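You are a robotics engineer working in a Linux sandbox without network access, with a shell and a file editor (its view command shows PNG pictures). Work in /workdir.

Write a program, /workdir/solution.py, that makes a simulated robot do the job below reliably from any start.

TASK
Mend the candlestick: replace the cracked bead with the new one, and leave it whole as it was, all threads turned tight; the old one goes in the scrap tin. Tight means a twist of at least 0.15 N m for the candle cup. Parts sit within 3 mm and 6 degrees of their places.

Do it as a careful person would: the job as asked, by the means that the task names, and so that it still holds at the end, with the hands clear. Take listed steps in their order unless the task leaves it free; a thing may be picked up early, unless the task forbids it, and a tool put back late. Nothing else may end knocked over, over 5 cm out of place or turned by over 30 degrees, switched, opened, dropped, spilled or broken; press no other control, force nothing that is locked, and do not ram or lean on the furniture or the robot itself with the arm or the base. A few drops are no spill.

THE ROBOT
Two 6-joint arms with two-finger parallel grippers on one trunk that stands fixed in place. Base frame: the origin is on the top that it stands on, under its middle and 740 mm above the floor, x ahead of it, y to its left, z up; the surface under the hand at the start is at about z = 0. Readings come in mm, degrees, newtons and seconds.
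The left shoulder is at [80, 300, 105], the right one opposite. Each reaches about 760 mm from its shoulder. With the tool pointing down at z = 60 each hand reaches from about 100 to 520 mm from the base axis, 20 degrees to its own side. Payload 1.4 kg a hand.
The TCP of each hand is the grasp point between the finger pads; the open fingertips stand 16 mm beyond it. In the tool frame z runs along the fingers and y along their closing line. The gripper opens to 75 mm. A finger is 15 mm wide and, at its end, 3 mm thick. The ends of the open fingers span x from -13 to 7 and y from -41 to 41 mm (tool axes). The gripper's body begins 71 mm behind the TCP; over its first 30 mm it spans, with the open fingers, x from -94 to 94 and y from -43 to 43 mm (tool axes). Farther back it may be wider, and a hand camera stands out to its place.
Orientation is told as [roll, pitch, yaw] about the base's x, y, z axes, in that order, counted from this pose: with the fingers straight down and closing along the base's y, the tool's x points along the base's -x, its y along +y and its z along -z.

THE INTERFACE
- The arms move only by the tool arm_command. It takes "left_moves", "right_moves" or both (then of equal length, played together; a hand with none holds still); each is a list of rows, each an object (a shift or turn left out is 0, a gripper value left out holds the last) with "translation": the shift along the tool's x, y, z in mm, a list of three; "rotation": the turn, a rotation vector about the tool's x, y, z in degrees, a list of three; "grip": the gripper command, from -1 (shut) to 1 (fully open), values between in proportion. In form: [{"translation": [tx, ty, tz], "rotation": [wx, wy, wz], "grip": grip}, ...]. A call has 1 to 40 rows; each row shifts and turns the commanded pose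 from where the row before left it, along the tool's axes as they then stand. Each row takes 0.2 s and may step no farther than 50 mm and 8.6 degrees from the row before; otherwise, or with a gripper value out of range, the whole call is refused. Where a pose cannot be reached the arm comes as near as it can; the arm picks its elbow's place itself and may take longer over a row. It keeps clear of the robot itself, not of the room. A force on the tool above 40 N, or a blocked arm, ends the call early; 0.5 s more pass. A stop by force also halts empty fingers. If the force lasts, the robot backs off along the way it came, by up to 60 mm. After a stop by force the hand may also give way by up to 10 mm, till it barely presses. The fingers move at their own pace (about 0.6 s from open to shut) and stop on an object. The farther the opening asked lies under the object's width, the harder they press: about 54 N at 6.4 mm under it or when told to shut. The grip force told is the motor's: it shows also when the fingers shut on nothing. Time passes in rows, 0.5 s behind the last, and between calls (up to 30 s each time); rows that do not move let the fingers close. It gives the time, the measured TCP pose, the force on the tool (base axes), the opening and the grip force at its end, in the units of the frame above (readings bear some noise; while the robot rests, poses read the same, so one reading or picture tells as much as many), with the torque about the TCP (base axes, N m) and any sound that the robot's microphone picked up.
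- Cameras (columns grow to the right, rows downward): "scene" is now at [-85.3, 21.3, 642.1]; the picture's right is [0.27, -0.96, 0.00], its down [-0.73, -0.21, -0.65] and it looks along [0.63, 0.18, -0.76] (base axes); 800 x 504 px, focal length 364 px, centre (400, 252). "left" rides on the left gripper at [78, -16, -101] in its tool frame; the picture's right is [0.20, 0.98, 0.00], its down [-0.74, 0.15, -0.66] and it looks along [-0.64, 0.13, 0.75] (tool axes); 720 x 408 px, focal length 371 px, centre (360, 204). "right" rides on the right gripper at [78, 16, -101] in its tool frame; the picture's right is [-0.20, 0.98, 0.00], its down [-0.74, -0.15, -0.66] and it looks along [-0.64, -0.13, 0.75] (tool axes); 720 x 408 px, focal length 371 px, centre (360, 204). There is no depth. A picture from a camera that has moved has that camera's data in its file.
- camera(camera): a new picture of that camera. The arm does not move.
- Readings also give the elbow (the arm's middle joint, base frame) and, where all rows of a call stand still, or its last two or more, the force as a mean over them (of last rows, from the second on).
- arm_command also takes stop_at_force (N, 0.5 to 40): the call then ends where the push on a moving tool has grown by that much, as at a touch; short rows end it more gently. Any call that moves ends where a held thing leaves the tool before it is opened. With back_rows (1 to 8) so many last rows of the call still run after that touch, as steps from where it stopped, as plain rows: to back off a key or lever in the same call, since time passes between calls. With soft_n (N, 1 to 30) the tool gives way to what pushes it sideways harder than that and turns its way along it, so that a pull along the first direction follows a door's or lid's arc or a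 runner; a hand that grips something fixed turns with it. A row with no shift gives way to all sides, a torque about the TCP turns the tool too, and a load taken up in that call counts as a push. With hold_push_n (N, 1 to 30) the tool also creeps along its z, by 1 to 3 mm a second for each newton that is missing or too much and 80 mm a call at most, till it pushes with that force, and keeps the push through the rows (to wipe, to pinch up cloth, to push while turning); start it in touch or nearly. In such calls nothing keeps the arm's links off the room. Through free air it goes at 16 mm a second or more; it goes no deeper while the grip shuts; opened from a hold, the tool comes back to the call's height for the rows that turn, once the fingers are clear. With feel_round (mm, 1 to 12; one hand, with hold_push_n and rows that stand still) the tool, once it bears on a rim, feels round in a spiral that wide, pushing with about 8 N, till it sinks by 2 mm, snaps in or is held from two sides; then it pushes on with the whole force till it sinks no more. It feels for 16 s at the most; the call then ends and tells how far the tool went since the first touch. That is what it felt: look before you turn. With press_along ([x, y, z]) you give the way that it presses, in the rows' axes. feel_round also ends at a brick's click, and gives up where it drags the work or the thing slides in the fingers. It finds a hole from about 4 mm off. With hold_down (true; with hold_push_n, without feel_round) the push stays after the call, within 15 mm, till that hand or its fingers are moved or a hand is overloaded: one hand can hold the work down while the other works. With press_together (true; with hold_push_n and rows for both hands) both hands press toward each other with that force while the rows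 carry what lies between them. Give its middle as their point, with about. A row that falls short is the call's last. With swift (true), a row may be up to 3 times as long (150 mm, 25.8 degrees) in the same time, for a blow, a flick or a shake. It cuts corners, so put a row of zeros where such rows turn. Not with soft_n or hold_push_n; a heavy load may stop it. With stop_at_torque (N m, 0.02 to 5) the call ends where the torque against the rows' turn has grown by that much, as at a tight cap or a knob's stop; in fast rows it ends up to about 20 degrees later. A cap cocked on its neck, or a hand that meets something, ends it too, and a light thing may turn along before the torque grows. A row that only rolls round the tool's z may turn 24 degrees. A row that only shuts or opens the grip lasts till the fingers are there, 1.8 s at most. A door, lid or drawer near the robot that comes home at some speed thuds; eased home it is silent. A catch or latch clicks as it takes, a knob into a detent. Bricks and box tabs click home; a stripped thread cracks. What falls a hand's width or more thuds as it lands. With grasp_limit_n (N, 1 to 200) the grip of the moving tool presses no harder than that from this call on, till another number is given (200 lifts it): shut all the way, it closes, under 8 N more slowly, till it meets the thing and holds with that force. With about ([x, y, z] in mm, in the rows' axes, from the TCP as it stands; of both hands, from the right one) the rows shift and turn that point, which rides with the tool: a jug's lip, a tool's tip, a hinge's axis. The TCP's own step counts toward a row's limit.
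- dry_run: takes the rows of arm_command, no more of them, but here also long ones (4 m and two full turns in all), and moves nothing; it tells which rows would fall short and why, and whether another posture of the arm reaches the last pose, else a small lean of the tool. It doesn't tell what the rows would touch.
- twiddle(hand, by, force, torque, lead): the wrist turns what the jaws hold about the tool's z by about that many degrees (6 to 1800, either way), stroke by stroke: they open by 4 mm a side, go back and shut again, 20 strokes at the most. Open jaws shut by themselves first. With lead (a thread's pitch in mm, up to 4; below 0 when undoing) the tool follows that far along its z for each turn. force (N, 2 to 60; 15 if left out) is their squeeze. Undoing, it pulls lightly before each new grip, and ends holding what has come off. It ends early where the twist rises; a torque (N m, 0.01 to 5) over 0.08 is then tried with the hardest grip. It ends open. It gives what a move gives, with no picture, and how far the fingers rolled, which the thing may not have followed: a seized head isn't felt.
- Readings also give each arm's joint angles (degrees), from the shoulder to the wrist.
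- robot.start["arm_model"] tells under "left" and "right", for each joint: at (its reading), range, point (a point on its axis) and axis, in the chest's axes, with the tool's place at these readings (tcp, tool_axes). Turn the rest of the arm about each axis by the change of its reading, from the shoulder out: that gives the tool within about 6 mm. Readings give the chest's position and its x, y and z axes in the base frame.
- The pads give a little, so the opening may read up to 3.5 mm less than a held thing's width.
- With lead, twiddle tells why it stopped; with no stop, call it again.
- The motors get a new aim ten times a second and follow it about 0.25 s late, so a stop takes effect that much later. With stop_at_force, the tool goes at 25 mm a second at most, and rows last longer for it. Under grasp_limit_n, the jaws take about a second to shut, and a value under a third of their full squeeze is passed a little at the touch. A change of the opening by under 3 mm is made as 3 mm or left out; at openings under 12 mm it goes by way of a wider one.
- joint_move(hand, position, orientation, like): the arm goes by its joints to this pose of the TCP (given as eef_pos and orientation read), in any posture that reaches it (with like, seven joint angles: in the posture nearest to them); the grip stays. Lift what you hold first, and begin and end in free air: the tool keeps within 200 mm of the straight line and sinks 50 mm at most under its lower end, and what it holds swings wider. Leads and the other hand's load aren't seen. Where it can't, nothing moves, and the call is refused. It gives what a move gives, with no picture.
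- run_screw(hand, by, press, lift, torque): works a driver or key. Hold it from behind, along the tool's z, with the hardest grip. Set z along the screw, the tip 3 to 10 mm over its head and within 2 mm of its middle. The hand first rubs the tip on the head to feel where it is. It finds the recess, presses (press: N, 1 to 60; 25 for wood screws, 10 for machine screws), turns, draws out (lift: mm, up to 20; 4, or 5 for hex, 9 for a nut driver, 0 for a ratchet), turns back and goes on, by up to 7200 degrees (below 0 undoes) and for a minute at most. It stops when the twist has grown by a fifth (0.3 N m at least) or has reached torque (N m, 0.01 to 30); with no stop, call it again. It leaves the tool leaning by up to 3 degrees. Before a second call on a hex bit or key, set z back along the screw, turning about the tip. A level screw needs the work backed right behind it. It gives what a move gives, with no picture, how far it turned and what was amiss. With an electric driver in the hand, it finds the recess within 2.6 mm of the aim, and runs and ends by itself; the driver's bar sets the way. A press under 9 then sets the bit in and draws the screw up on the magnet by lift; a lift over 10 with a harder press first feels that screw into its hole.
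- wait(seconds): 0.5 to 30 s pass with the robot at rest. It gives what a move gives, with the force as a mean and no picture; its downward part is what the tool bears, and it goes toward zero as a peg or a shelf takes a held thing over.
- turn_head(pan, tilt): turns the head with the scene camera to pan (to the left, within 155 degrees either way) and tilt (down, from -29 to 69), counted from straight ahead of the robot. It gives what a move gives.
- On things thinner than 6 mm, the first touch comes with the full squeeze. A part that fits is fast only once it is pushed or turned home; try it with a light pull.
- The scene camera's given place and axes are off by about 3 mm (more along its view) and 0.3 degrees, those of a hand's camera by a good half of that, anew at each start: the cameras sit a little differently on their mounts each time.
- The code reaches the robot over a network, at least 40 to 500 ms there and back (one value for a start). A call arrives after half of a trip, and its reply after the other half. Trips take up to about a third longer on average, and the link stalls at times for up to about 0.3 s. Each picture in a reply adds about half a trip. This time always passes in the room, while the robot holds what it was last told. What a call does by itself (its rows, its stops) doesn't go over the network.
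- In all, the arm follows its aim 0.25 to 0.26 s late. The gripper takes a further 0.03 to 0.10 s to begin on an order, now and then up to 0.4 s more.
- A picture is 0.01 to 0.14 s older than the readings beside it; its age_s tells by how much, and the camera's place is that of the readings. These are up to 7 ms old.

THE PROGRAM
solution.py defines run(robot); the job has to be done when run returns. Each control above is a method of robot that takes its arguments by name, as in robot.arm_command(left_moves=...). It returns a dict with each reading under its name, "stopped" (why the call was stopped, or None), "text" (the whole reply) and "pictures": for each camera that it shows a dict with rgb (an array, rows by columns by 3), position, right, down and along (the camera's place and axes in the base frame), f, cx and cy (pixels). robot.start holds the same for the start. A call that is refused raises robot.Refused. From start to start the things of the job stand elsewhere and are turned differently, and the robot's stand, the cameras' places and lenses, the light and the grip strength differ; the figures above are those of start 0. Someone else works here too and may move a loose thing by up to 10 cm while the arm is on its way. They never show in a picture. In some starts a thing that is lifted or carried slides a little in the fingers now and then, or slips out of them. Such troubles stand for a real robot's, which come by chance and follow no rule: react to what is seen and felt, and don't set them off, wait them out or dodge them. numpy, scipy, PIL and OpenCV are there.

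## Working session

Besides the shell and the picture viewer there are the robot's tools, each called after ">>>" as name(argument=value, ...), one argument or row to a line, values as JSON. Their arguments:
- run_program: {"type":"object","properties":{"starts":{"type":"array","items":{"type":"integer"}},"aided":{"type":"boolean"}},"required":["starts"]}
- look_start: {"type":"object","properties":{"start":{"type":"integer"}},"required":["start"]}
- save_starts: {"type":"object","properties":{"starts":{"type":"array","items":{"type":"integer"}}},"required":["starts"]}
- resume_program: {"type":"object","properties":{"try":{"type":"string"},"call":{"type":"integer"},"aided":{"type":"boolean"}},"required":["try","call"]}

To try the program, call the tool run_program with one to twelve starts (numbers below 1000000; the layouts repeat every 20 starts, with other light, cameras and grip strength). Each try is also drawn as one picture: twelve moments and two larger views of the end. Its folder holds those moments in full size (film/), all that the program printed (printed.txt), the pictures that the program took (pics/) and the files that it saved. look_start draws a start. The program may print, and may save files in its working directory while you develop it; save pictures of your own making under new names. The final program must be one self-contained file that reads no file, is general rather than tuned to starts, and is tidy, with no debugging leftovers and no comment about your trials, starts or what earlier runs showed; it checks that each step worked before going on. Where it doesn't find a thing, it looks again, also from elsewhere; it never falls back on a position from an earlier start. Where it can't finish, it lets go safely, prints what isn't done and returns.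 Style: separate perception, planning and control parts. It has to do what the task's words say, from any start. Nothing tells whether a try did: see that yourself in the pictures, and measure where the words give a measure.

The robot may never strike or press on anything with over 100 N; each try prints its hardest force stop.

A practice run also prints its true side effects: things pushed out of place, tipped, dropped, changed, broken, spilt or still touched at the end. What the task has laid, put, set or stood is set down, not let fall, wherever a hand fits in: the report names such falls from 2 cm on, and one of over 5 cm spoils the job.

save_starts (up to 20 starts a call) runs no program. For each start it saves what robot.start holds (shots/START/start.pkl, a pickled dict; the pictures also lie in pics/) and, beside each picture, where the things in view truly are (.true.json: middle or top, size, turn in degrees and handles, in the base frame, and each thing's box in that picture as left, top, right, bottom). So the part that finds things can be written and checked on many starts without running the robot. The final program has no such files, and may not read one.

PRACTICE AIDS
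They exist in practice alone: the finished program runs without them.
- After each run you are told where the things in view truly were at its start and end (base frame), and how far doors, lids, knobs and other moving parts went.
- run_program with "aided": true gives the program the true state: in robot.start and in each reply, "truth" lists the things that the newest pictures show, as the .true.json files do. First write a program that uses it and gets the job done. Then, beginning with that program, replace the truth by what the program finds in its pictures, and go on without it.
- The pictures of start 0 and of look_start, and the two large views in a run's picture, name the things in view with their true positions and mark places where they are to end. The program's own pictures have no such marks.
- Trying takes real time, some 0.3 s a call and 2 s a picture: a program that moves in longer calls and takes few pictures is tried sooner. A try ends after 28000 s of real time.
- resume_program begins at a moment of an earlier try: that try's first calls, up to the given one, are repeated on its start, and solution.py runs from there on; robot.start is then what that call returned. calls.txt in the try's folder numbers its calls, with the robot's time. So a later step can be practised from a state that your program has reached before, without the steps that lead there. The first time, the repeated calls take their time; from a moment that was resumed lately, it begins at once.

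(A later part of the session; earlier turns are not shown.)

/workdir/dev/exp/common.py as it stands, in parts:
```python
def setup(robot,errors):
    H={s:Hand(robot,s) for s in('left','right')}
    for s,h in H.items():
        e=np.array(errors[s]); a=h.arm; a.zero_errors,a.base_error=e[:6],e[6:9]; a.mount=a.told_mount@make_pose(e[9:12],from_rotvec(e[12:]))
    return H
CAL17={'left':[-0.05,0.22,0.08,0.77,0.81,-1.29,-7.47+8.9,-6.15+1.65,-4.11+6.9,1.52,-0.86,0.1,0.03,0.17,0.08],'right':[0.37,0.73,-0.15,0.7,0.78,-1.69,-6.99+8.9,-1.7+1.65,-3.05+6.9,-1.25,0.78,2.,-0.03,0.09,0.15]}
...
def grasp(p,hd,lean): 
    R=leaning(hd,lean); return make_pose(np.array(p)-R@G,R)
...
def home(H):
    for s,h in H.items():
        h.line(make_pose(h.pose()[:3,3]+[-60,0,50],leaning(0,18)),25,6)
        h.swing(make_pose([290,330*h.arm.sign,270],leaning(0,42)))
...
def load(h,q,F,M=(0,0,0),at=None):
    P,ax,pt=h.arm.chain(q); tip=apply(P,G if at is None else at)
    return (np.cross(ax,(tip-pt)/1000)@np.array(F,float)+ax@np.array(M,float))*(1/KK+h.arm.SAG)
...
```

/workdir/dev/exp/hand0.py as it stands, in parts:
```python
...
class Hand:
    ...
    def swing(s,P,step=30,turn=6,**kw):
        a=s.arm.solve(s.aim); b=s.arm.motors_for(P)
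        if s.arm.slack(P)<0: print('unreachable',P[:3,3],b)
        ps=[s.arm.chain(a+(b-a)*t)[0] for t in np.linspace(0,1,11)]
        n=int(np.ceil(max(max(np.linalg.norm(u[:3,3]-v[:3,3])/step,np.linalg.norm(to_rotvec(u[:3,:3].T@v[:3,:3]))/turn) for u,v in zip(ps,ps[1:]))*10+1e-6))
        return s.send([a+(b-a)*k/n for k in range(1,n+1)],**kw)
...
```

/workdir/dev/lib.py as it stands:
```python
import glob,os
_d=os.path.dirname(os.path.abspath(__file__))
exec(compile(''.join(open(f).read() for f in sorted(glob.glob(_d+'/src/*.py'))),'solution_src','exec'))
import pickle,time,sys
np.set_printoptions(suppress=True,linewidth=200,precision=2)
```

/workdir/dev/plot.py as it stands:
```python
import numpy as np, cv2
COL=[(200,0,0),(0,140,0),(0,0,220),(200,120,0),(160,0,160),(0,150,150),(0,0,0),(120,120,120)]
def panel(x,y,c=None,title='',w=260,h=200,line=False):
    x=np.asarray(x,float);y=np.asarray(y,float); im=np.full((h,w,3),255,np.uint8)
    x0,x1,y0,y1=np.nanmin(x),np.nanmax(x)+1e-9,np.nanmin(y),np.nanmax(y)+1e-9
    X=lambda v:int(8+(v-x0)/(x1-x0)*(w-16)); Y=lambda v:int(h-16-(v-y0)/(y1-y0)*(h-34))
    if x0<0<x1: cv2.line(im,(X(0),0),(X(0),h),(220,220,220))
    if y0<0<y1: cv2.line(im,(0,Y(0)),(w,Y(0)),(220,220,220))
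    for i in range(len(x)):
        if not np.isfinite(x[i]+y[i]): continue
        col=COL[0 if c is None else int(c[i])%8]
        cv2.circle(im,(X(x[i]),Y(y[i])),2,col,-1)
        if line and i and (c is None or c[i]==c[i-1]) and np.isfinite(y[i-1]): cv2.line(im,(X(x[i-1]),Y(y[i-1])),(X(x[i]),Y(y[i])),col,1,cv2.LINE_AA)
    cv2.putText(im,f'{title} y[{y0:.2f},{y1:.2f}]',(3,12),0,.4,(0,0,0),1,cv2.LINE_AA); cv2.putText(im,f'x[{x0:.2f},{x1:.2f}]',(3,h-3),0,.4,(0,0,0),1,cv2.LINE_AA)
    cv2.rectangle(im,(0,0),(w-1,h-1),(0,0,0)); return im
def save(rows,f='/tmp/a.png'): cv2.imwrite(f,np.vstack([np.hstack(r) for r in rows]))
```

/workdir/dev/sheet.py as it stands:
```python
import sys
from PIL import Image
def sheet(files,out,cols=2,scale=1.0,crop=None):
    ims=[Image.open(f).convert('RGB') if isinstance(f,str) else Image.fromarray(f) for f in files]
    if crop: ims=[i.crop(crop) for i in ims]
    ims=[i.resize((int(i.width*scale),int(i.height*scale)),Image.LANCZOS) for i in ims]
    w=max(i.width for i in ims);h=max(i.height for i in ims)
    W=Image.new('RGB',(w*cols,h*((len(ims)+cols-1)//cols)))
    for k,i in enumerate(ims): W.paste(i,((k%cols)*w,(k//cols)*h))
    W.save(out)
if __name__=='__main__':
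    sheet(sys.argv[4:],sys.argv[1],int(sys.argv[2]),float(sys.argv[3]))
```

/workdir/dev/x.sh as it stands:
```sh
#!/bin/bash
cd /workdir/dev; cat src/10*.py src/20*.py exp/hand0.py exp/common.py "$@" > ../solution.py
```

```bash
cd /workdir/dev; cat > exp/e11.py <<'EOF'
def run(robot):
    H=setup(robot,CAL17); L,R=H['left'],H['right']; home(H); out=[]
    L.swing(grasp([380,330,200],0,45))
    T=lambda x,y,z:{'translation':[x,y,z]}; W=lambda x,y,z:{'rotation':[x,y,z]}
    fin=[T(-10,-10,-10),T(10,10,10)]
    cases={'fin':fin,'small40':[T(1,1,1),T(-1,-1,-1)]*19+fin,'big40':[T(20,0,0),T(-20,0,0)]*19+fin,'rot40':[W(4,0,0),W(-4,0,0)]*19+fin,'zero40':[T(0,0,0)]*38+fin,
      'frac':[T(.04,.04,.04)]*37+[T(-1.48,-1.48,-1.48)]+fin,'fracrot':[W(0,0,.04)]*37+[W(0,0,-1.48)]+fin,'grip':[{'grip':0},{'grip':1}]+fin,'fin2':fin}
    for n,rows in cases.items():
        for k in range(14):
            r=robot.arm_command(left_moves=rows); out.append((n,np.r_[r['left_eef_pos'],r['left_orientation']]))
    pickle.dump(out,open('log.pkl','wb'))
EOF
./x.sh exp/e11.py
```

```text
(no output)
```

>>> run_program(
  starts=[17],
)

```text
start 17: the program ran to its end; ended at 814 s after 131 calls; force stops 0; side effects: none; picture: runs/018_start17/film.png
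truly, at the start (base frame, mm): candlestick foot middle [280.0, 71.0, 85.0], turned -61.0 degrees; new bead middle [303.0, 229.0, 22.0], turned -80.0 degrees; silver collar middle [280.0, 71.0, 70.0], turned -61.0 degrees; silver baluster middle [280.0, 71.0, 96.0], turned -61.0 degrees; silver collar middle [280.0, 71.0, 122.0], turned -61.0 degrees; drip pan middle [280.0, 71.0, 155.0], turned -61.0 degrees; candle cup middle [280.0, 71.0, 180.0], turned -61.0 degrees; cracked bead middle [280.0, 71.0, 50.0], turned -61.0 degrees; stick tin top [322.0, -234.0, 4.0], turned -65.0 degrees; scrap tin middle [322.0, -234.0, 14.0], turned -65.0 degrees; black bead pad middle [303.0, 229.0, 4.0], turned -80.0 degrees; candlestick leaflet middle [566.0, 67.0, 133.0], turned -108.0 degrees
truly, at the end (base frame, mm): candlestick foot middle [280.0, 71.0, 85.0], turned -61.0 degrees; new bead middle [303.0, 229.0, 22.0], turned -80.0 degrees; silver collar middle [280.0, 71.0, 70.0], turned -61.0 degrees; silver baluster middle [280.0, 71.0, 96.0], turned -61.0 degrees; silver collar middle [280.0, 71.0, 122.0], turned -61.0 degrees; drip pan middle [280.0, 71.0, 155.0], turned -61.0 degrees; candle cup middle [280.0, 71.0, 180.0], turned -61.0 degrees; cracked bead middle [280.0, 71.0, 50.0], turned -61.0 degrees; stick tin top [322.0, -234.0, 4.0], turned -65.0 degrees; black bead pad middle [303.0, 229.0, 4.0], turned -80.0 degrees; scrap tin middle [322.0, -234.0, 14.0], turned -65.0 degrees; candlestick leaflet middle [566.0, 67.0, 133.0], turned -108.0 degrees
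```

```bash
cd /workdir/dev; cat > t6.py <<'EOF'
from lib import *
from plot import *
o=pickle.load(open('../runs/018_start17/log.pkl','rb'))
E=np.array([x[1] for x in o]); n=np.arange(len(E))
save([[panel(n,E[:,j],n//14,title=f'pos {j}',line=True,w=900,h=200),panel(n,E[:,j+3],n//14,title=f'rot {j}',line=True,w=900,h=200)] for j in range(3)])
EOF
python t6.py
```

```text
(no output)
```

View /tmp/a.png

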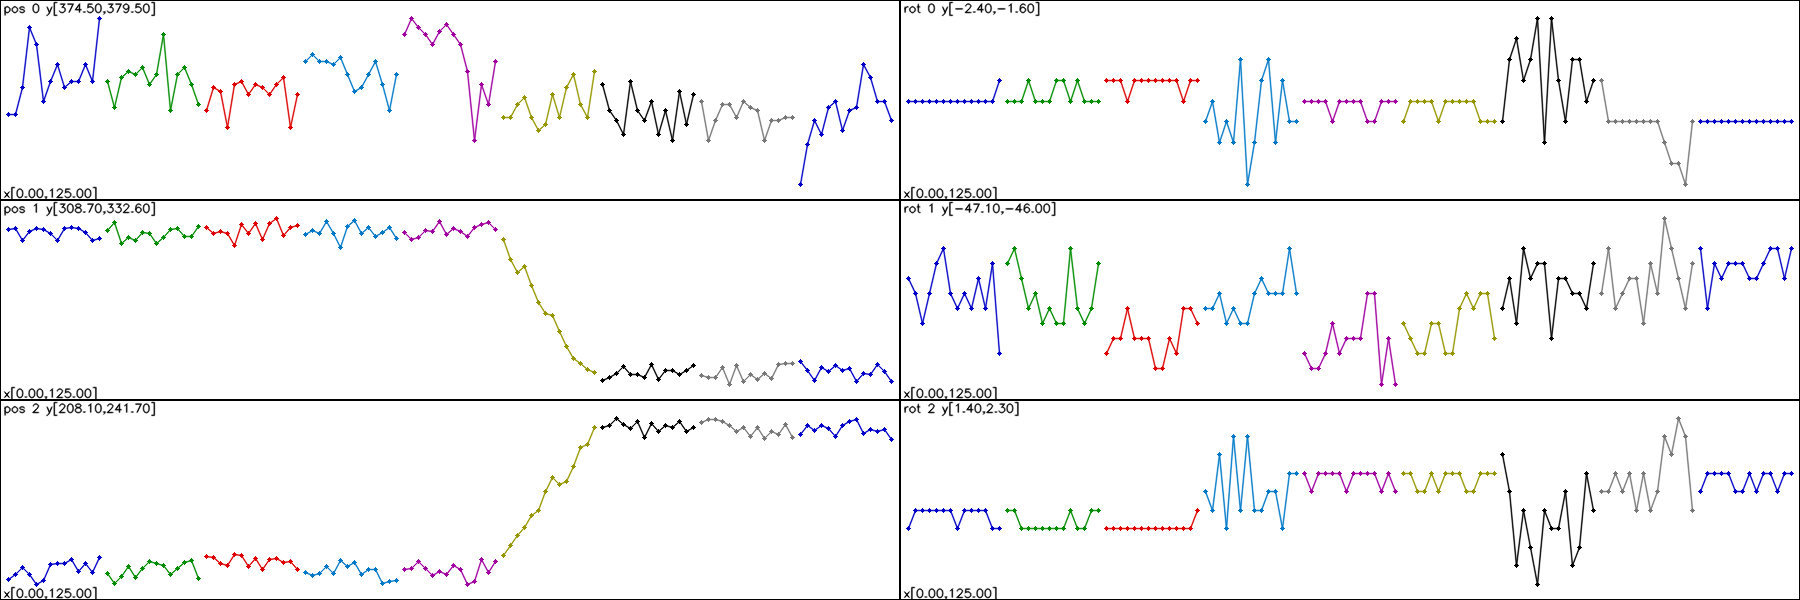

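```bash
cd /workdir/dev; python - <<'EOF'
import pickle,numpy as np
from sheet import sheet
S=pickle.load(open('../runs/017_start17/log.pkl','rb'))
for i,s in enumerate(S): print(i,s[0],s[1],end='; ')
idx=[i for i,s in enumerate(S) if 'over' in s[0]][:12]
sheet([S[i][2][::-1,::-1].copy() for i in idx],'/tmp/a.png',3,0.9)
idx=[i for i,s in enumerate(S) if s[0] in('parked','held')][:12]
sheet([S[i][2][::-1,::-1].copy() for i in idx],'/tmp/b.png',3,0.9)
EOF
```

```text
0 cup over left; 1 cup over right; 2 held left; 3 parked left; 4 before drip pan left; 5 before drip pan right; 6 grip drip pan left; 7 over drip pan left; 8 over drip pan right; 9 held left; 10 parked left; 11 before jasper bead left; 12 before jasper bead right; 13 grip jasper bead left; 14 over jasper bead left; 15 over jasper bead right; 16 held left; 17 parked left; 18 before silver collar left; 19 before silver collar right; 20 grip silver collar left; 21 over silver collar left; 22 over silver collar right; 23 held left; 24 parked left; 25 before silver baluster left; 26 before silver baluster right; 27 grip silver baluster left; 28 over silver baluster left; 29 over silver baluster right; 30 held left; 31 parked left; 32 before silver collar left; 33 before silver collar right; 34 grip silver collar left; 35 over silver collar left; 36 over silver collar right; 37 held left; 38 parked left; 39 before cracked bead left; 40 before cracked bead right; 41 grip cracked bead left; 42 over cracked bead left; 43 over cracked bead right; 
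```

View /tmp/a.png

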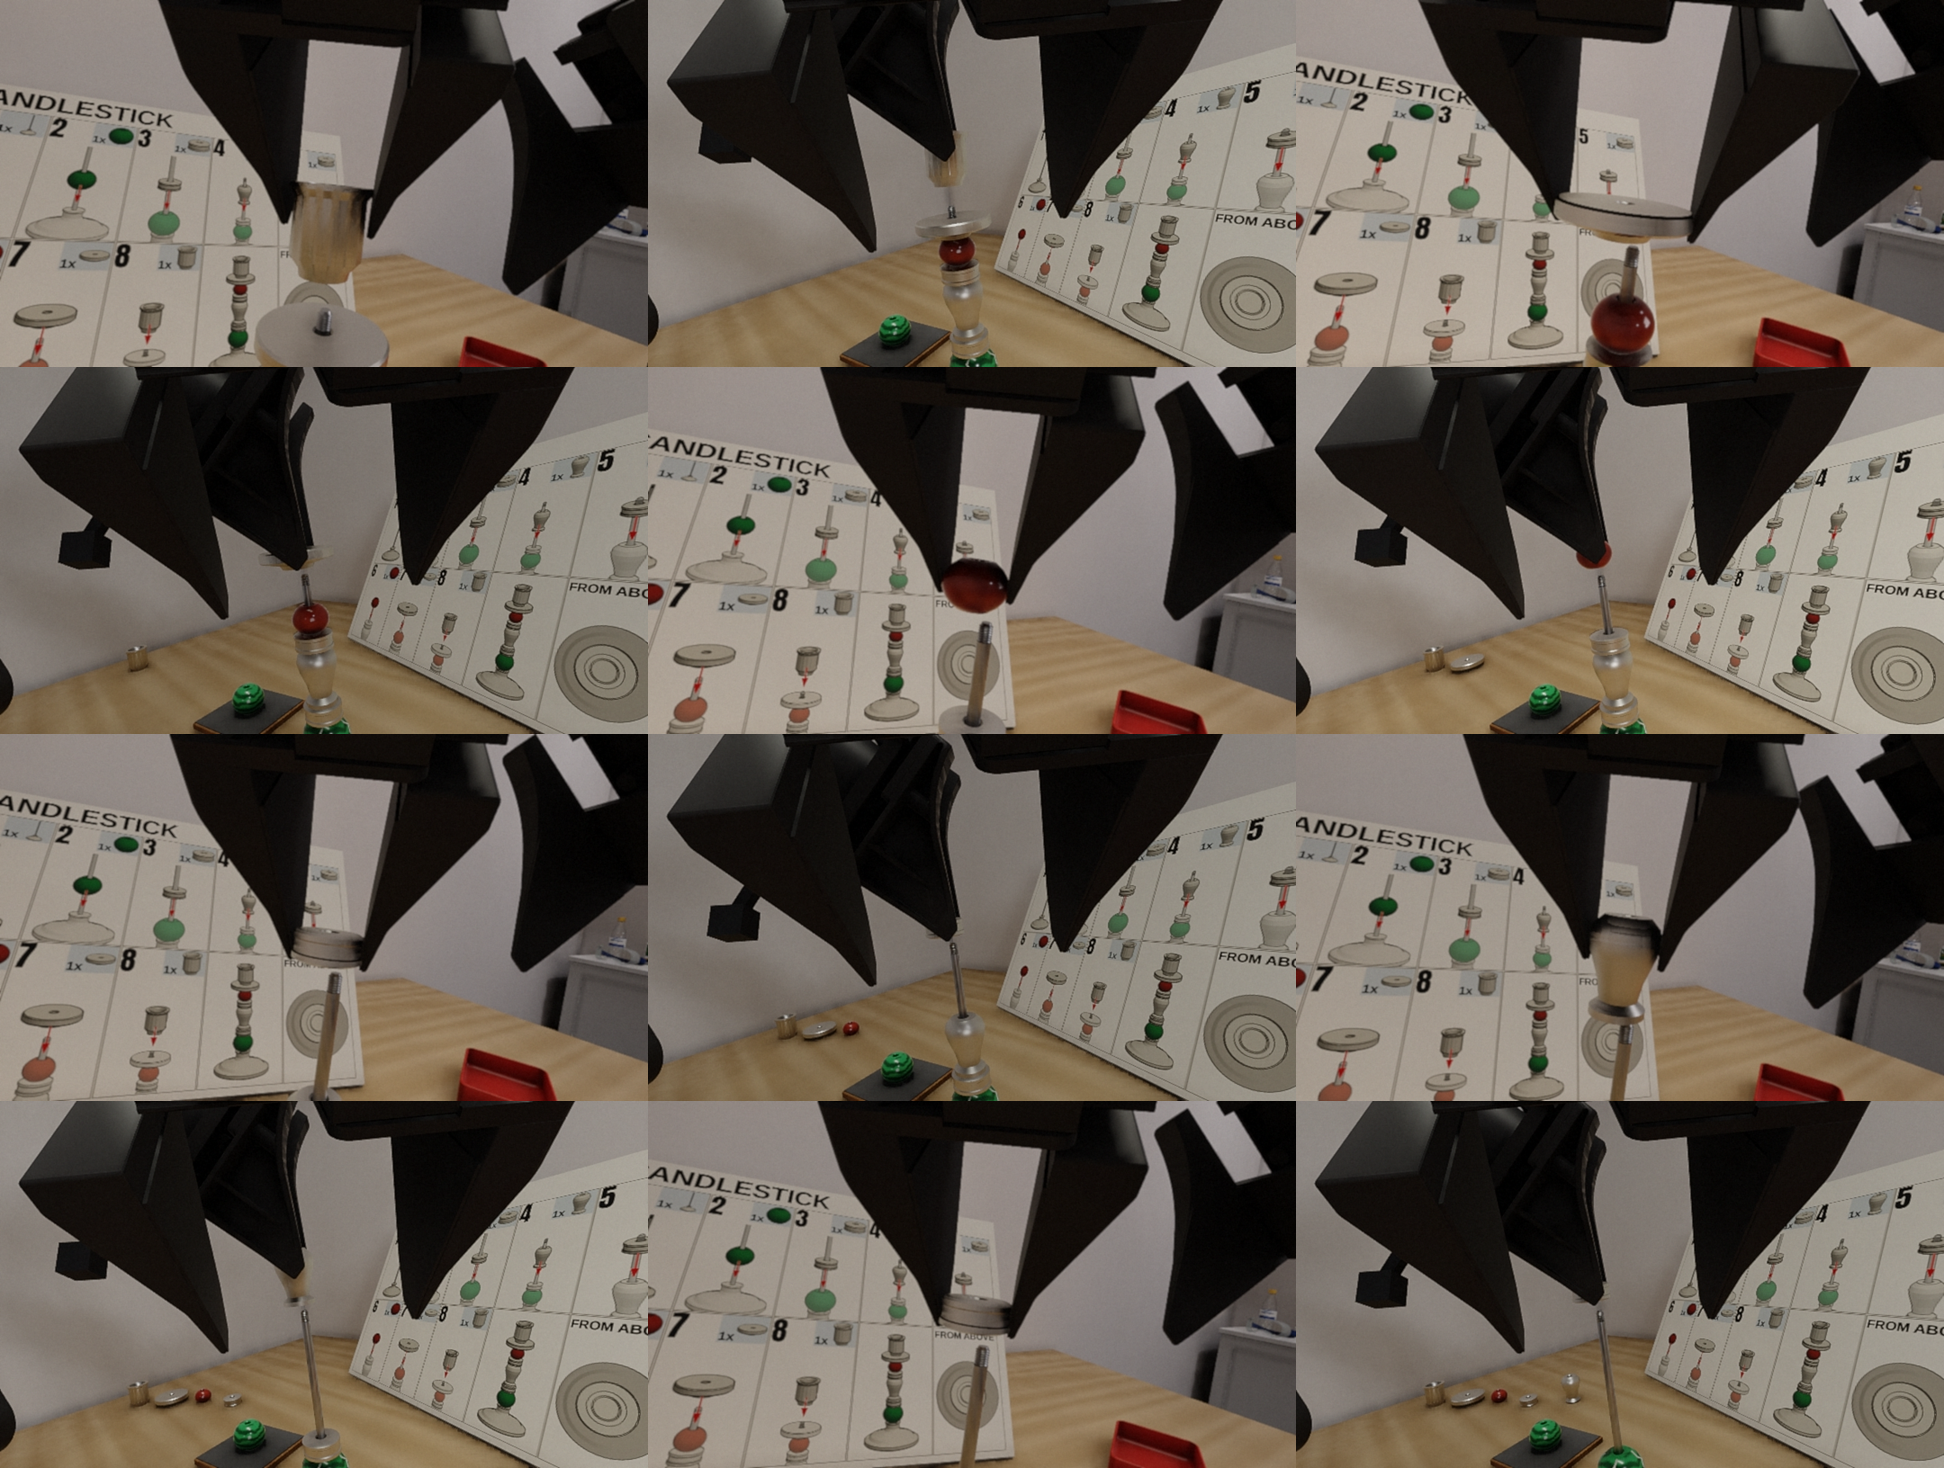

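View /tmp/b.png

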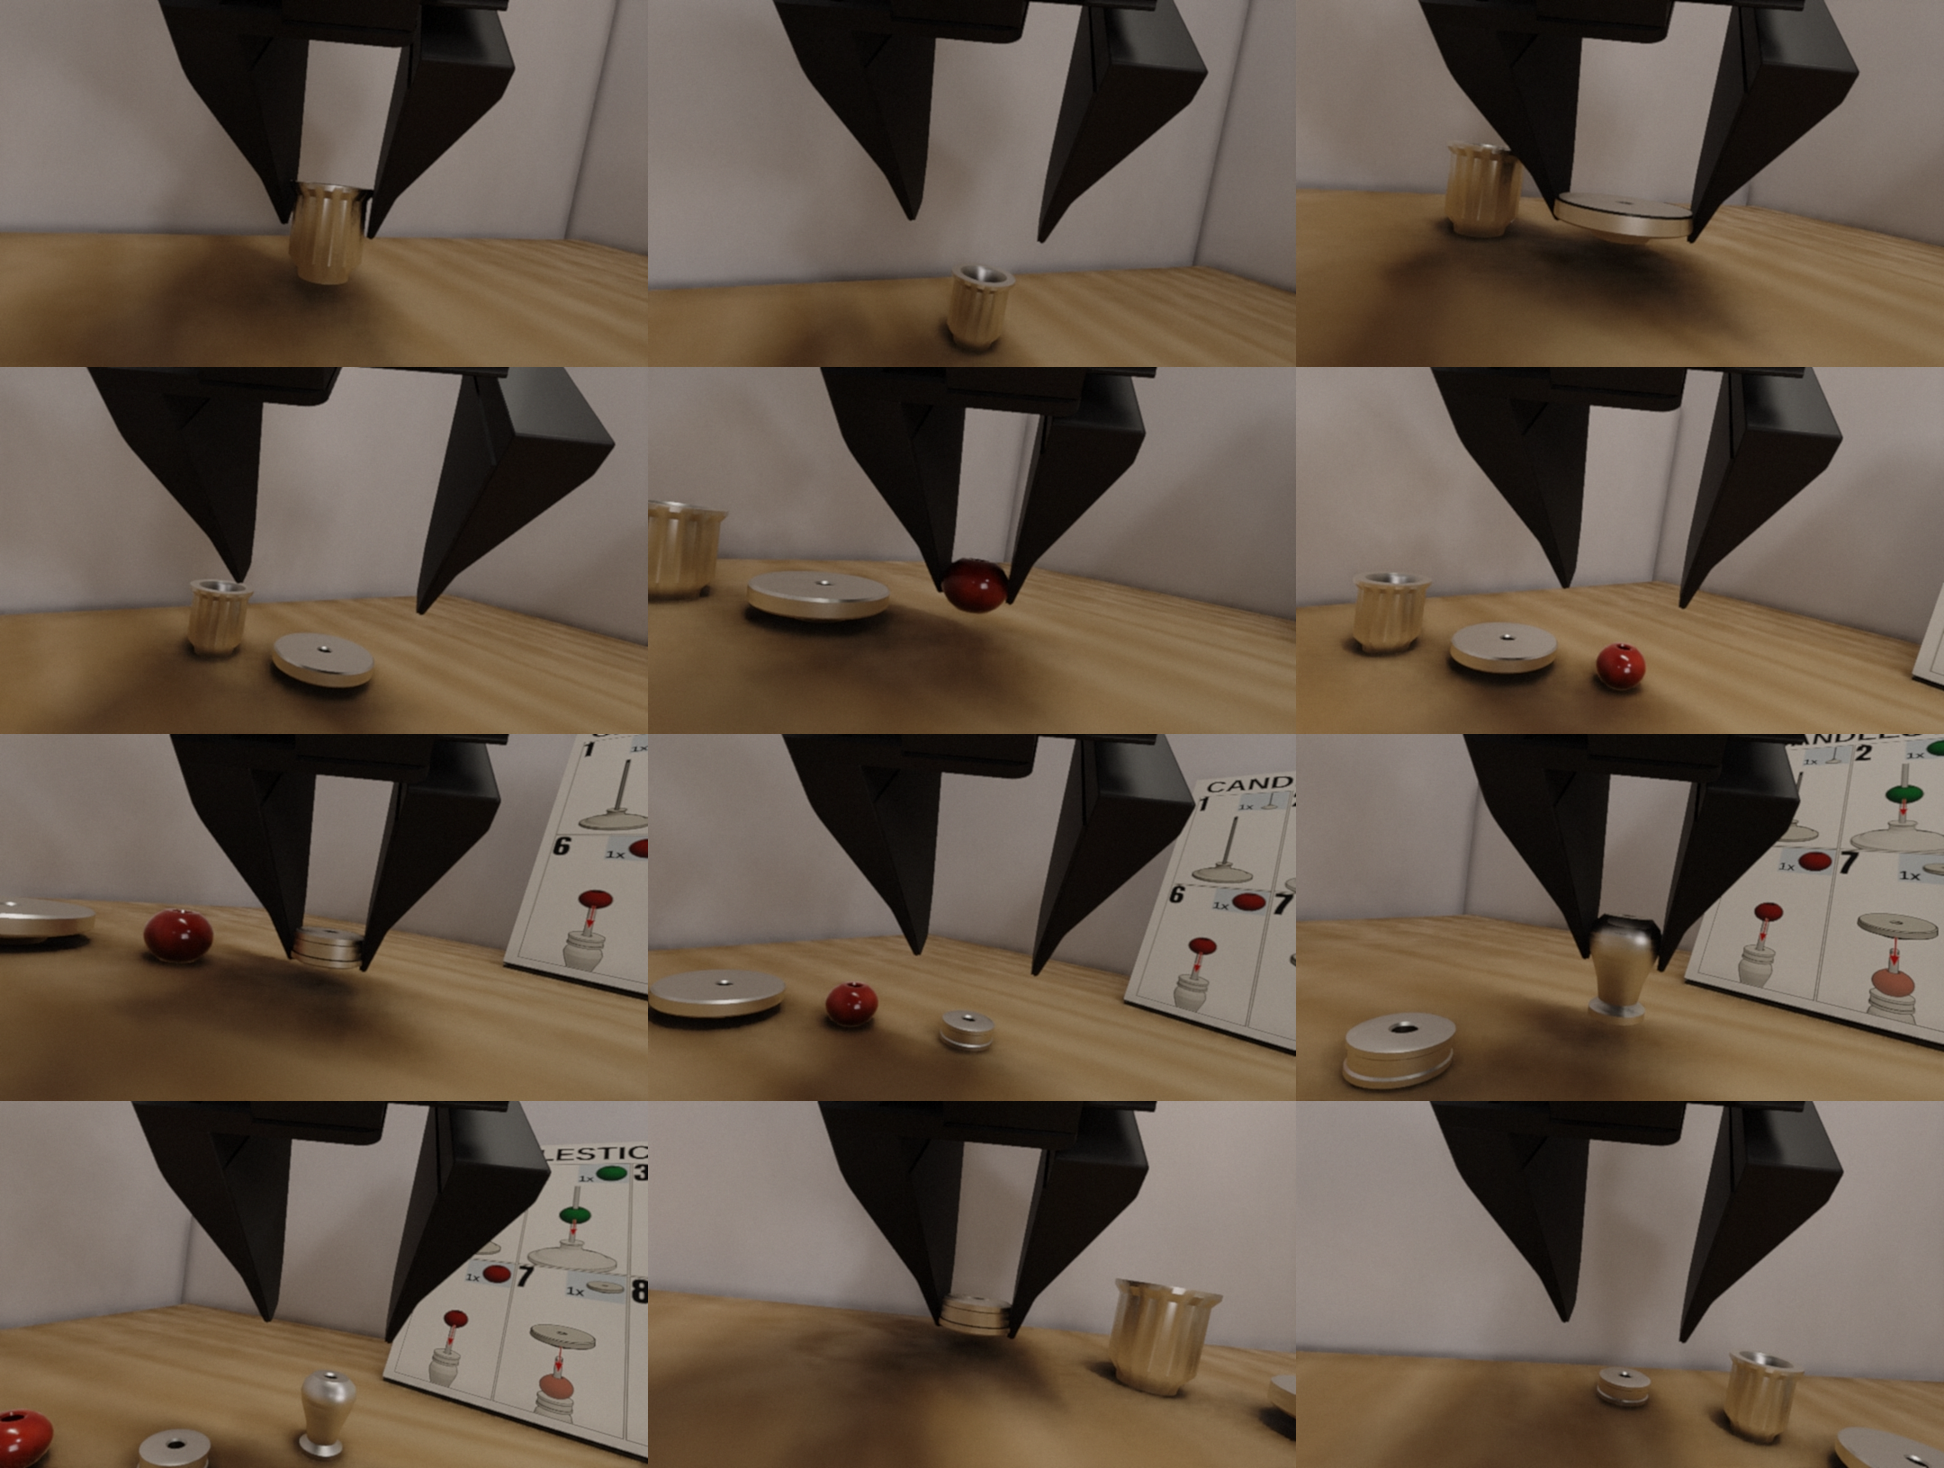

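```bash
cd /workdir/dev; grep -n -E ' (43[3-7])\.[0-9] s' ../runs/017_start17/calls.txt; cat > exp/e12.py <<'EOF'
def run(robot):
    print(list(robot.start.keys()))
    try:
        s0=pickle.load(open('/workdir/shots/17/start.pkl','rb')); print('read ok')
    except Exception as e: print(e)
    T=lambda x,y,z:{'translation':[x,y,z]}; W=lambda x,y,z:{'rotation':[x,y,z]}
    fin=[T(-10,-10,-10),T(10,10,10)]
    def go(n,rows,k=4):
        o=[]
        for i in range(k):
            r=robot.arm_command(right_moves=rows+fin); o.append(np.r_[r['right_eef_pos'],r['right_orientation']])
        print(n,o[0],o[-1])
    robot.arm_command(right_moves=[T(0,0,-25)]*3)
    go('ref',[])
    for a in(.06,.11,.16,.21,.31,.45): go(a,[T(0,a,0)]*37+[T(0,-37*a,0)],3)
    go('round',[T(0,1.04,0)]*37+[T(0,-37*1.04,0)],4)
    go('comp',[T(1,.04,0),T(-1,.04,0)]*18+[T(0,-36*.04,0)],4)
    go('withrot',[{'translation':[0,.04,0],'rotation':[0,0,s]} for s in(2,-2)]*18+[T(0,-36*.04,0)],4)
    go('rot',[W(0,0,.004)]*37+[W(0,0,-37*.004)],6)
    go('rotround',[W(0,0,.204)]*37+[W(0,0,-37*.204)],6)
EOF
./x.sh exp/e12.py
```

```text
228:228 435.3 s arm_command
229:229 435.6 s camera
230:230 436.1 s camera
231:231 436.6 s camera
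```

>>> run_program(
  starts=[17],
  aided=true,
)

```text
start 17: the program ran to its end; ended at 367 s after 47 calls; force stops 0; side effects: none; picture: runs/019_start17/film.png
truly, at the start (base frame, mm): candlestick foot middle [280.0, 71.0, 85.0], turned -61.0 degrees; new bead middle [303.0, 229.0, 22.0], turned -80.0 degrees; silver collar middle [280.0, 71.0, 70.0], turned -61.0 degrees; silver baluster middle [280.0, 71.0, 96.0], turned -61.0 degrees; silver collar middle [280.0, 71.0, 122.0], turned -61.0 degrees; drip pan middle [280.0, 71.0, 155.0], turned -61.0 degrees; candle cup middle [280.0, 71.0, 180.0], turned -61.0 degrees; cracked bead middle [280.0, 71.0, 50.0], turned -61.0 degrees; stick tin top [322.0, -234.0, 4.0], turned -65.0 degrees; scrap tin middle [322.0, -234.0, 14.0], turned -65.0 degrees; black bead pad middle [303.0, 229.0, 4.0], turned -80.0 degrees; candlestick leaflet middle [566.0, 67.0, 133.0], turned -108.0 degrees
truly, at the end (base frame, mm): candlestick foot middle [280.0, 71.0, 85.0], turned -61.0 degrees; new bead middle [303.0, 229.0, 22.0], turned -80.0 degrees; silver collar middle [280.0, 71.0, 70.0], turned -61.0 degrees; silver baluster middle [280.0, 71.0, 96.0], turned -61.0 degrees; silver collar middle [280.0, 71.0, 122.0], turned -61.0 degrees; drip pan middle [280.0, 71.0, 155.0], turned -61.0 degrees; candle cup middle [280.0, 71.0, 180.0], turned -61.0 degrees; cracked bead middle [280.0, 71.0, 50.0], turned -61.0 degrees; stick tin top [322.0, -234.0, 4.0], turned -65.0 degrees; black bead pad middle [303.0, 229.0, 4.0], turned -80.0 degrees; scrap tin middle [322.0, -234.0, 14.0], turned -65.0 degrees; candlestick leaflet middle [566.0, 67.0, 133.0], turned -108.0 degrees
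['stopped', 'text', 'time', 'left_eef_pos', 'left_orientation', 'left_wrist_force', 'left_wrist_torque', 'left_grip_width', 'left_finger_force', 'left_joint angles', 'left_elbow', 'right_eef_pos', 'right_orientation', 'right_wrist_force', 'right_wrist_torque', 'right_grip_width', 'right_finger_force', 'right_joint angles', 'right_elbow', 'chest position', 'chest axes', 'head pan, tilt', 'truth', 'pictures', 'arm_model']
read ok
ref [ 398.8 -297.   147.1    0.2    1.    -0.1] [ 402.1 -300.8  148.     0.2    0.4   -0.2]
0.06 [ 402.  -304.2  148.3    0.2    0.4   -0.2] [ 405.  -304.4  150.7    0.2   -0.3   -0.2]
0.11 [ 405.7 -306.2  150.9    0.2   -0.4   -0.1] [ 409.1 -309.3  151.7    0.2   -1.     0. ]
0.16 [ 409.2 -309.1  152.2    0.2   -1.    -0.1] [ 411.  -308.4  153.9    0.2   -1.4    0. ]
0.21 [ 411.6 -310.3  154.5    0.2   -1.7    0. ] [ 413.3 -315.8  156.6    0.1   -2.1    0. ]
0.31 [ 413.8 -317.1  156.3    0.1   -2.2    0. ] [ 415.4 -322.   158.     0.    -2.7   -0.1]
0.45 [ 418.2 -320.5  159.2    0.    -3.1    0. ] [ 421.  -320.3  159.8    0.    -3.6    0. ]
round [ 421.7 -322.8  160.7    0.    -4.    -0.1] [ 424.3 -332.2  161.8   -0.1   -4.4   -0.1]
comp [ 426.5 -333.8  162.7   -0.2   -4.9    0. ] [ 427.5 -341.5  164.    -0.3   -5.2   -0.1]
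withrot [ 428.6 -345.8  165.1   -0.2   -5.6   -0.3] [ 430.9 -352.4  167.4   -0.3   -6.3   -0.4]
rot [ 431.  -354.1  167.4   -0.4   -6.4    0. ] [ 435.4 -361.4  171.8   -0.7   -7.6    0.7]
rotround [ 434.7 -366.3  170.6   -0.5   -7.6    0.6] [ 439.8 -371.3  176.2   -0.9   -9.     1.4]
```

```bash
cd /workdir; ls; ls dev dev/src dev/exp; cat dev/src/10_geometry.py
```

```text
dev
pics
runs
shots
solution.py
start0
dev:
ba.py
ba2.py
base.py
e1.py
e2.py
exp
fitm.py
fitm2.py
kin.py
lib.py
mk.sh
ov.py
plot.py
sheet.py
src
t3.py
t4.py
t5.py
t6.py
t7.py
t8.py
t_cal.py
t_tip.py
x.sh

dev/exp:
common.py
e10.py
e11.py
e12.py
e3.py
e4.py
e5.py
e6.py
e7.py
e8.py
e9.py
hand0.py

dev/src:
10_geometry.py
20_calibration.py
import itertools
from dataclasses import dataclass

import cv2
import numpy as np
from scipy import ndimage, sparse
from scipy.spatial.transform import Rotation

# ======================================================================================
# Geometry: poses are 4 x 4 matrices, lengths are in mm and angles in degrees.
# ======================================================================================

UP = np.array([0.0, 0.0, 1.0])
FINGERS_DOWN = np.diag([-1.0, 1.0, -1.0])


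def rot(axis, angle):
    """Rotation matrix about the x (0), y (1) or z (2) axis."""
    c, s = np.cos(np.radians(angle)), np.sin(np.radians(angle))
    i, j = (axis + 1) % 3, (axis + 2) % 3
    matrix = np.eye(3)
    matrix[i, i], matrix[i, j], matrix[j, i], matrix[j, j] = c, -s, s, c
    return matrix


def from_rotvec(vector):
    return Rotation.from_rotvec(vector, degrees=True).as_matrix()


def to_rotvec(matrix):
    return Rotation.from_matrix(matrix).as_rotvec(degrees=True)


def make_pose(position, axes=None):
    pose = np.eye(4)
    pose[:3, 3] = position
    if axes is not None:
        pose[:3, :3] = axes
    return pose


def inverse(pose):
    return make_pose(-pose[:3, :3].T @ pose[:3, 3], pose[:3, :3].T)


def apply(pose, points):
    return np.asarray(points, float) @ pose[:3, :3].T + pose[:3, 3]


def shifted(pose, shift):
    return make_pose(pose[:3, 3] + shift, pose[:3, :3])


def unit(vector):
    return vector / np.linalg.norm(vector, axis=-1, keepdims=True)


def heading_of(vector):
    return np.degrees(np.arctan2(vector[1], vector[0]))


def ahead(heading):
    """Level unit vector with this heading."""
    return rot(2, heading)[:, 0]


def at_height(point, z):
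    return np.array([point[0], point[1], z], float)


def leaning(heading, lean):
    """Tool axes with level jaws, the fingers leaning from straight down toward the heading."""
    return rot(2, heading) @ rot(1, -lean) @ FINGERS_DOWN


def blend(first, last, step, turn):
    """Poses on the straight way from first (left out) to last, step mm and turn degrees apart."""
    shift = last[:3, 3] - first[:3, 3]
    vector = to_rotvec(last[:3, :3] @ first[:3, :3].T)
    count = int(np.ceil(max(np.linalg.norm(shift) / step, np.linalg.norm(vector) / turn, 1e-6)))
    return [make_pose(first[:3, 3] + shift * t, from_rotvec(vector * t) @ first[:3, :3])
            for t in np.arange(1, count + 1) / count]


def read_tool_pose(reply, side):
    turn = Rotation.from_euler("xyz", reply[side + "_orientation"], degrees=True).as_matrix()
    return make_pose(reply[side + "_eef_pos"], turn @ FINGERS_DOWN)


def read_camera_pose(picture):
    axes = np.array([picture["right"], picture["down"], picture["along"]]).T
    return make_pose(picture["position"], Rotation.from_matrix(axes).as_matrix())


class Kinematics:
    """One arm's chain, with the errors that lie between its motor readings and the true hand."""

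    SHOULDER_OFFSET, UPPER_ARM, FOREARM, FOREARM_BEND, WRIST = 20.0, 264.06, 252.24, 13.75, 73.9
    TCP_FROM_WRIST = np.array([44.0, 0.0, 166.3])
    LINK_WEIGHTS = np.array([14.4, 9.6, 4.6, 11.3])            # N: upper arm, forearm, wrist, hand
    SAG = np.array([0.0, 0.045, 0.05, 0.15, 0.65, 0.0])        # degrees for each N m on a joint

    def __init__(self, side, start):
        model = start["arm_model"][side]
        self.sign = 1.0 if side == "left" else -1.0
        self.base = at_height(model["point"][0], start["chest position"][2])
        self.limits = np.delete(np.array(model["range"], float), 2, axis=0)
        self.told_mount = inverse(read_tool_pose(start, side)) @ read_camera_pose(start["pictures"][side])
        self.mount = self.told_mount.copy()
        self.zero_errors = np.zeros(6)
        self.base_error = np.zeros(3)

    def chain(self, q):
        """The ideal tool pose at these joint angles, with each joint's axis and a point on it."""
        s = self.sign
        plane = rot(2, -s * q[0])
        shoulder = self.base + plane[:, 0] * self.SHOULDER_OFFSET
        elbow = shoulder + (plane @ rot(1, q[1]))[:, 2] * self.UPPER_ARM
        hinge = elbow + (plane @ rot(1, q[1] + q[2] - self.FOREARM_BEND))[:, 2] * self.FOREARM
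        link = plane @ rot(1, q[1] + q[2] + q[3])
        wrist = hinge + link[:, 2] * self.WRIST
        tool = link @ rot(0, -s * (q[4] - 90)) @ rot(2, -s * q[5])
        axes = np.array([-s * UP, plane[:, 1], plane[:, 1], plane[:, 1], -s * link[:, 0], -s * tool[:, 2]])
        points = np.array([self.base, shoulder, elbow, hinge, wrist, wrist])
        return make_pose(wrist + tool @ self.TCP_FROM_WRIST, tool), axes, points

    def solve(self, pose):
        """The ideal joint angles for a tool pose; the arm is stretched where it is too far."""
        x, y, z = pose[:3, 3] - pose[:3, :3] @ self.TCP_FROM_WRIST - self.base
        bearing = heading_of((x, y))
        tool = rot(2, -bearing) @ pose[:3, :3]
        swing = np.degrees(np.arcsin(np.clip(tool[1, 2], -1, 1)))
        pitch = (np.degrees(np.arctan2(tool[0, 2], tool[2, 2])) + 60) % 360 - 60
        out = np.hypot(x, y) - self.SHOULDER_OFFSET - self.WRIST * np.sin(np.radians(pitch))
        up = z - self.WRIST * np.cos(np.radians(pitch))
        a, b = self.UPPER_ARM, self.FOREARM
        bend = np.arccos(np.clip((out ** 2 + up ** 2 - a ** 2 - b ** 2) / (2 * a * b), -1, 1))
        shoulder = np.degrees(np.arctan2(out, up) - np.arctan2(b * np.sin(bend), a + b * np.cos(bend)))
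        elbow = np.degrees(bend) + self.FOREARM_BEND
        roll = heading_of(((rot(1, pitch) @ rot(0, -swing)).T @ tool)[:, 0])
        s = self.sign
        return np.array([-s * bearing, shoulder, elbow, pitch - shoulder - elbow, 90 + s * swing, -s * roll])

    def weight_torques(self, q):
        pose, axes, points = self.chain(q)
        centres = np.vstack([(points[1:4] + points[2:5]) / 2, points[4] + 60 * pose[:3, 2]])
        torques = np.zeros(6)
        for joint in range(1, 5):
            lever = self.LINK_WEIGHTS[joint - 1:] @ (centres[joint - 1:] - points[joint]) / 1000
            torques[joint] = axes[joint, 1] * lever[0] - axes[joint, 0] * lever[1]
        return torques

    def link_angles(self, motors):
        return motors + self.zero_errors + self.SAG * self.weight_torques(motors)

    def true_pose(self, motors):
        return shifted(self.chain(self.link_angles(motors))[0], self.base_error)

    def motors_for(self, true_pose):
        q = self.solve(shifted(true_pose, -self.base_error)) - self.zero_errors
        return q - self.SAG * self.weight_torques(q)

    def motors_at(self, picture):
        return self.solve(read_camera_pose(picture) @ inverse(self.told_mount))

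    def slack(self, true_pose):
        """Degrees that the tightest joint has left at this pose; below 0 it is out of reach."""
        q = self.solve(shifted(true_pose, -self.base_error))
        stretch = q[2] - self.FOREARM_BEND - 15
        q -= self.zero_errors
        return min((q - self.limits[:, 0]).min(), (self.limits[:, 1] - q).min(), stretch)
```

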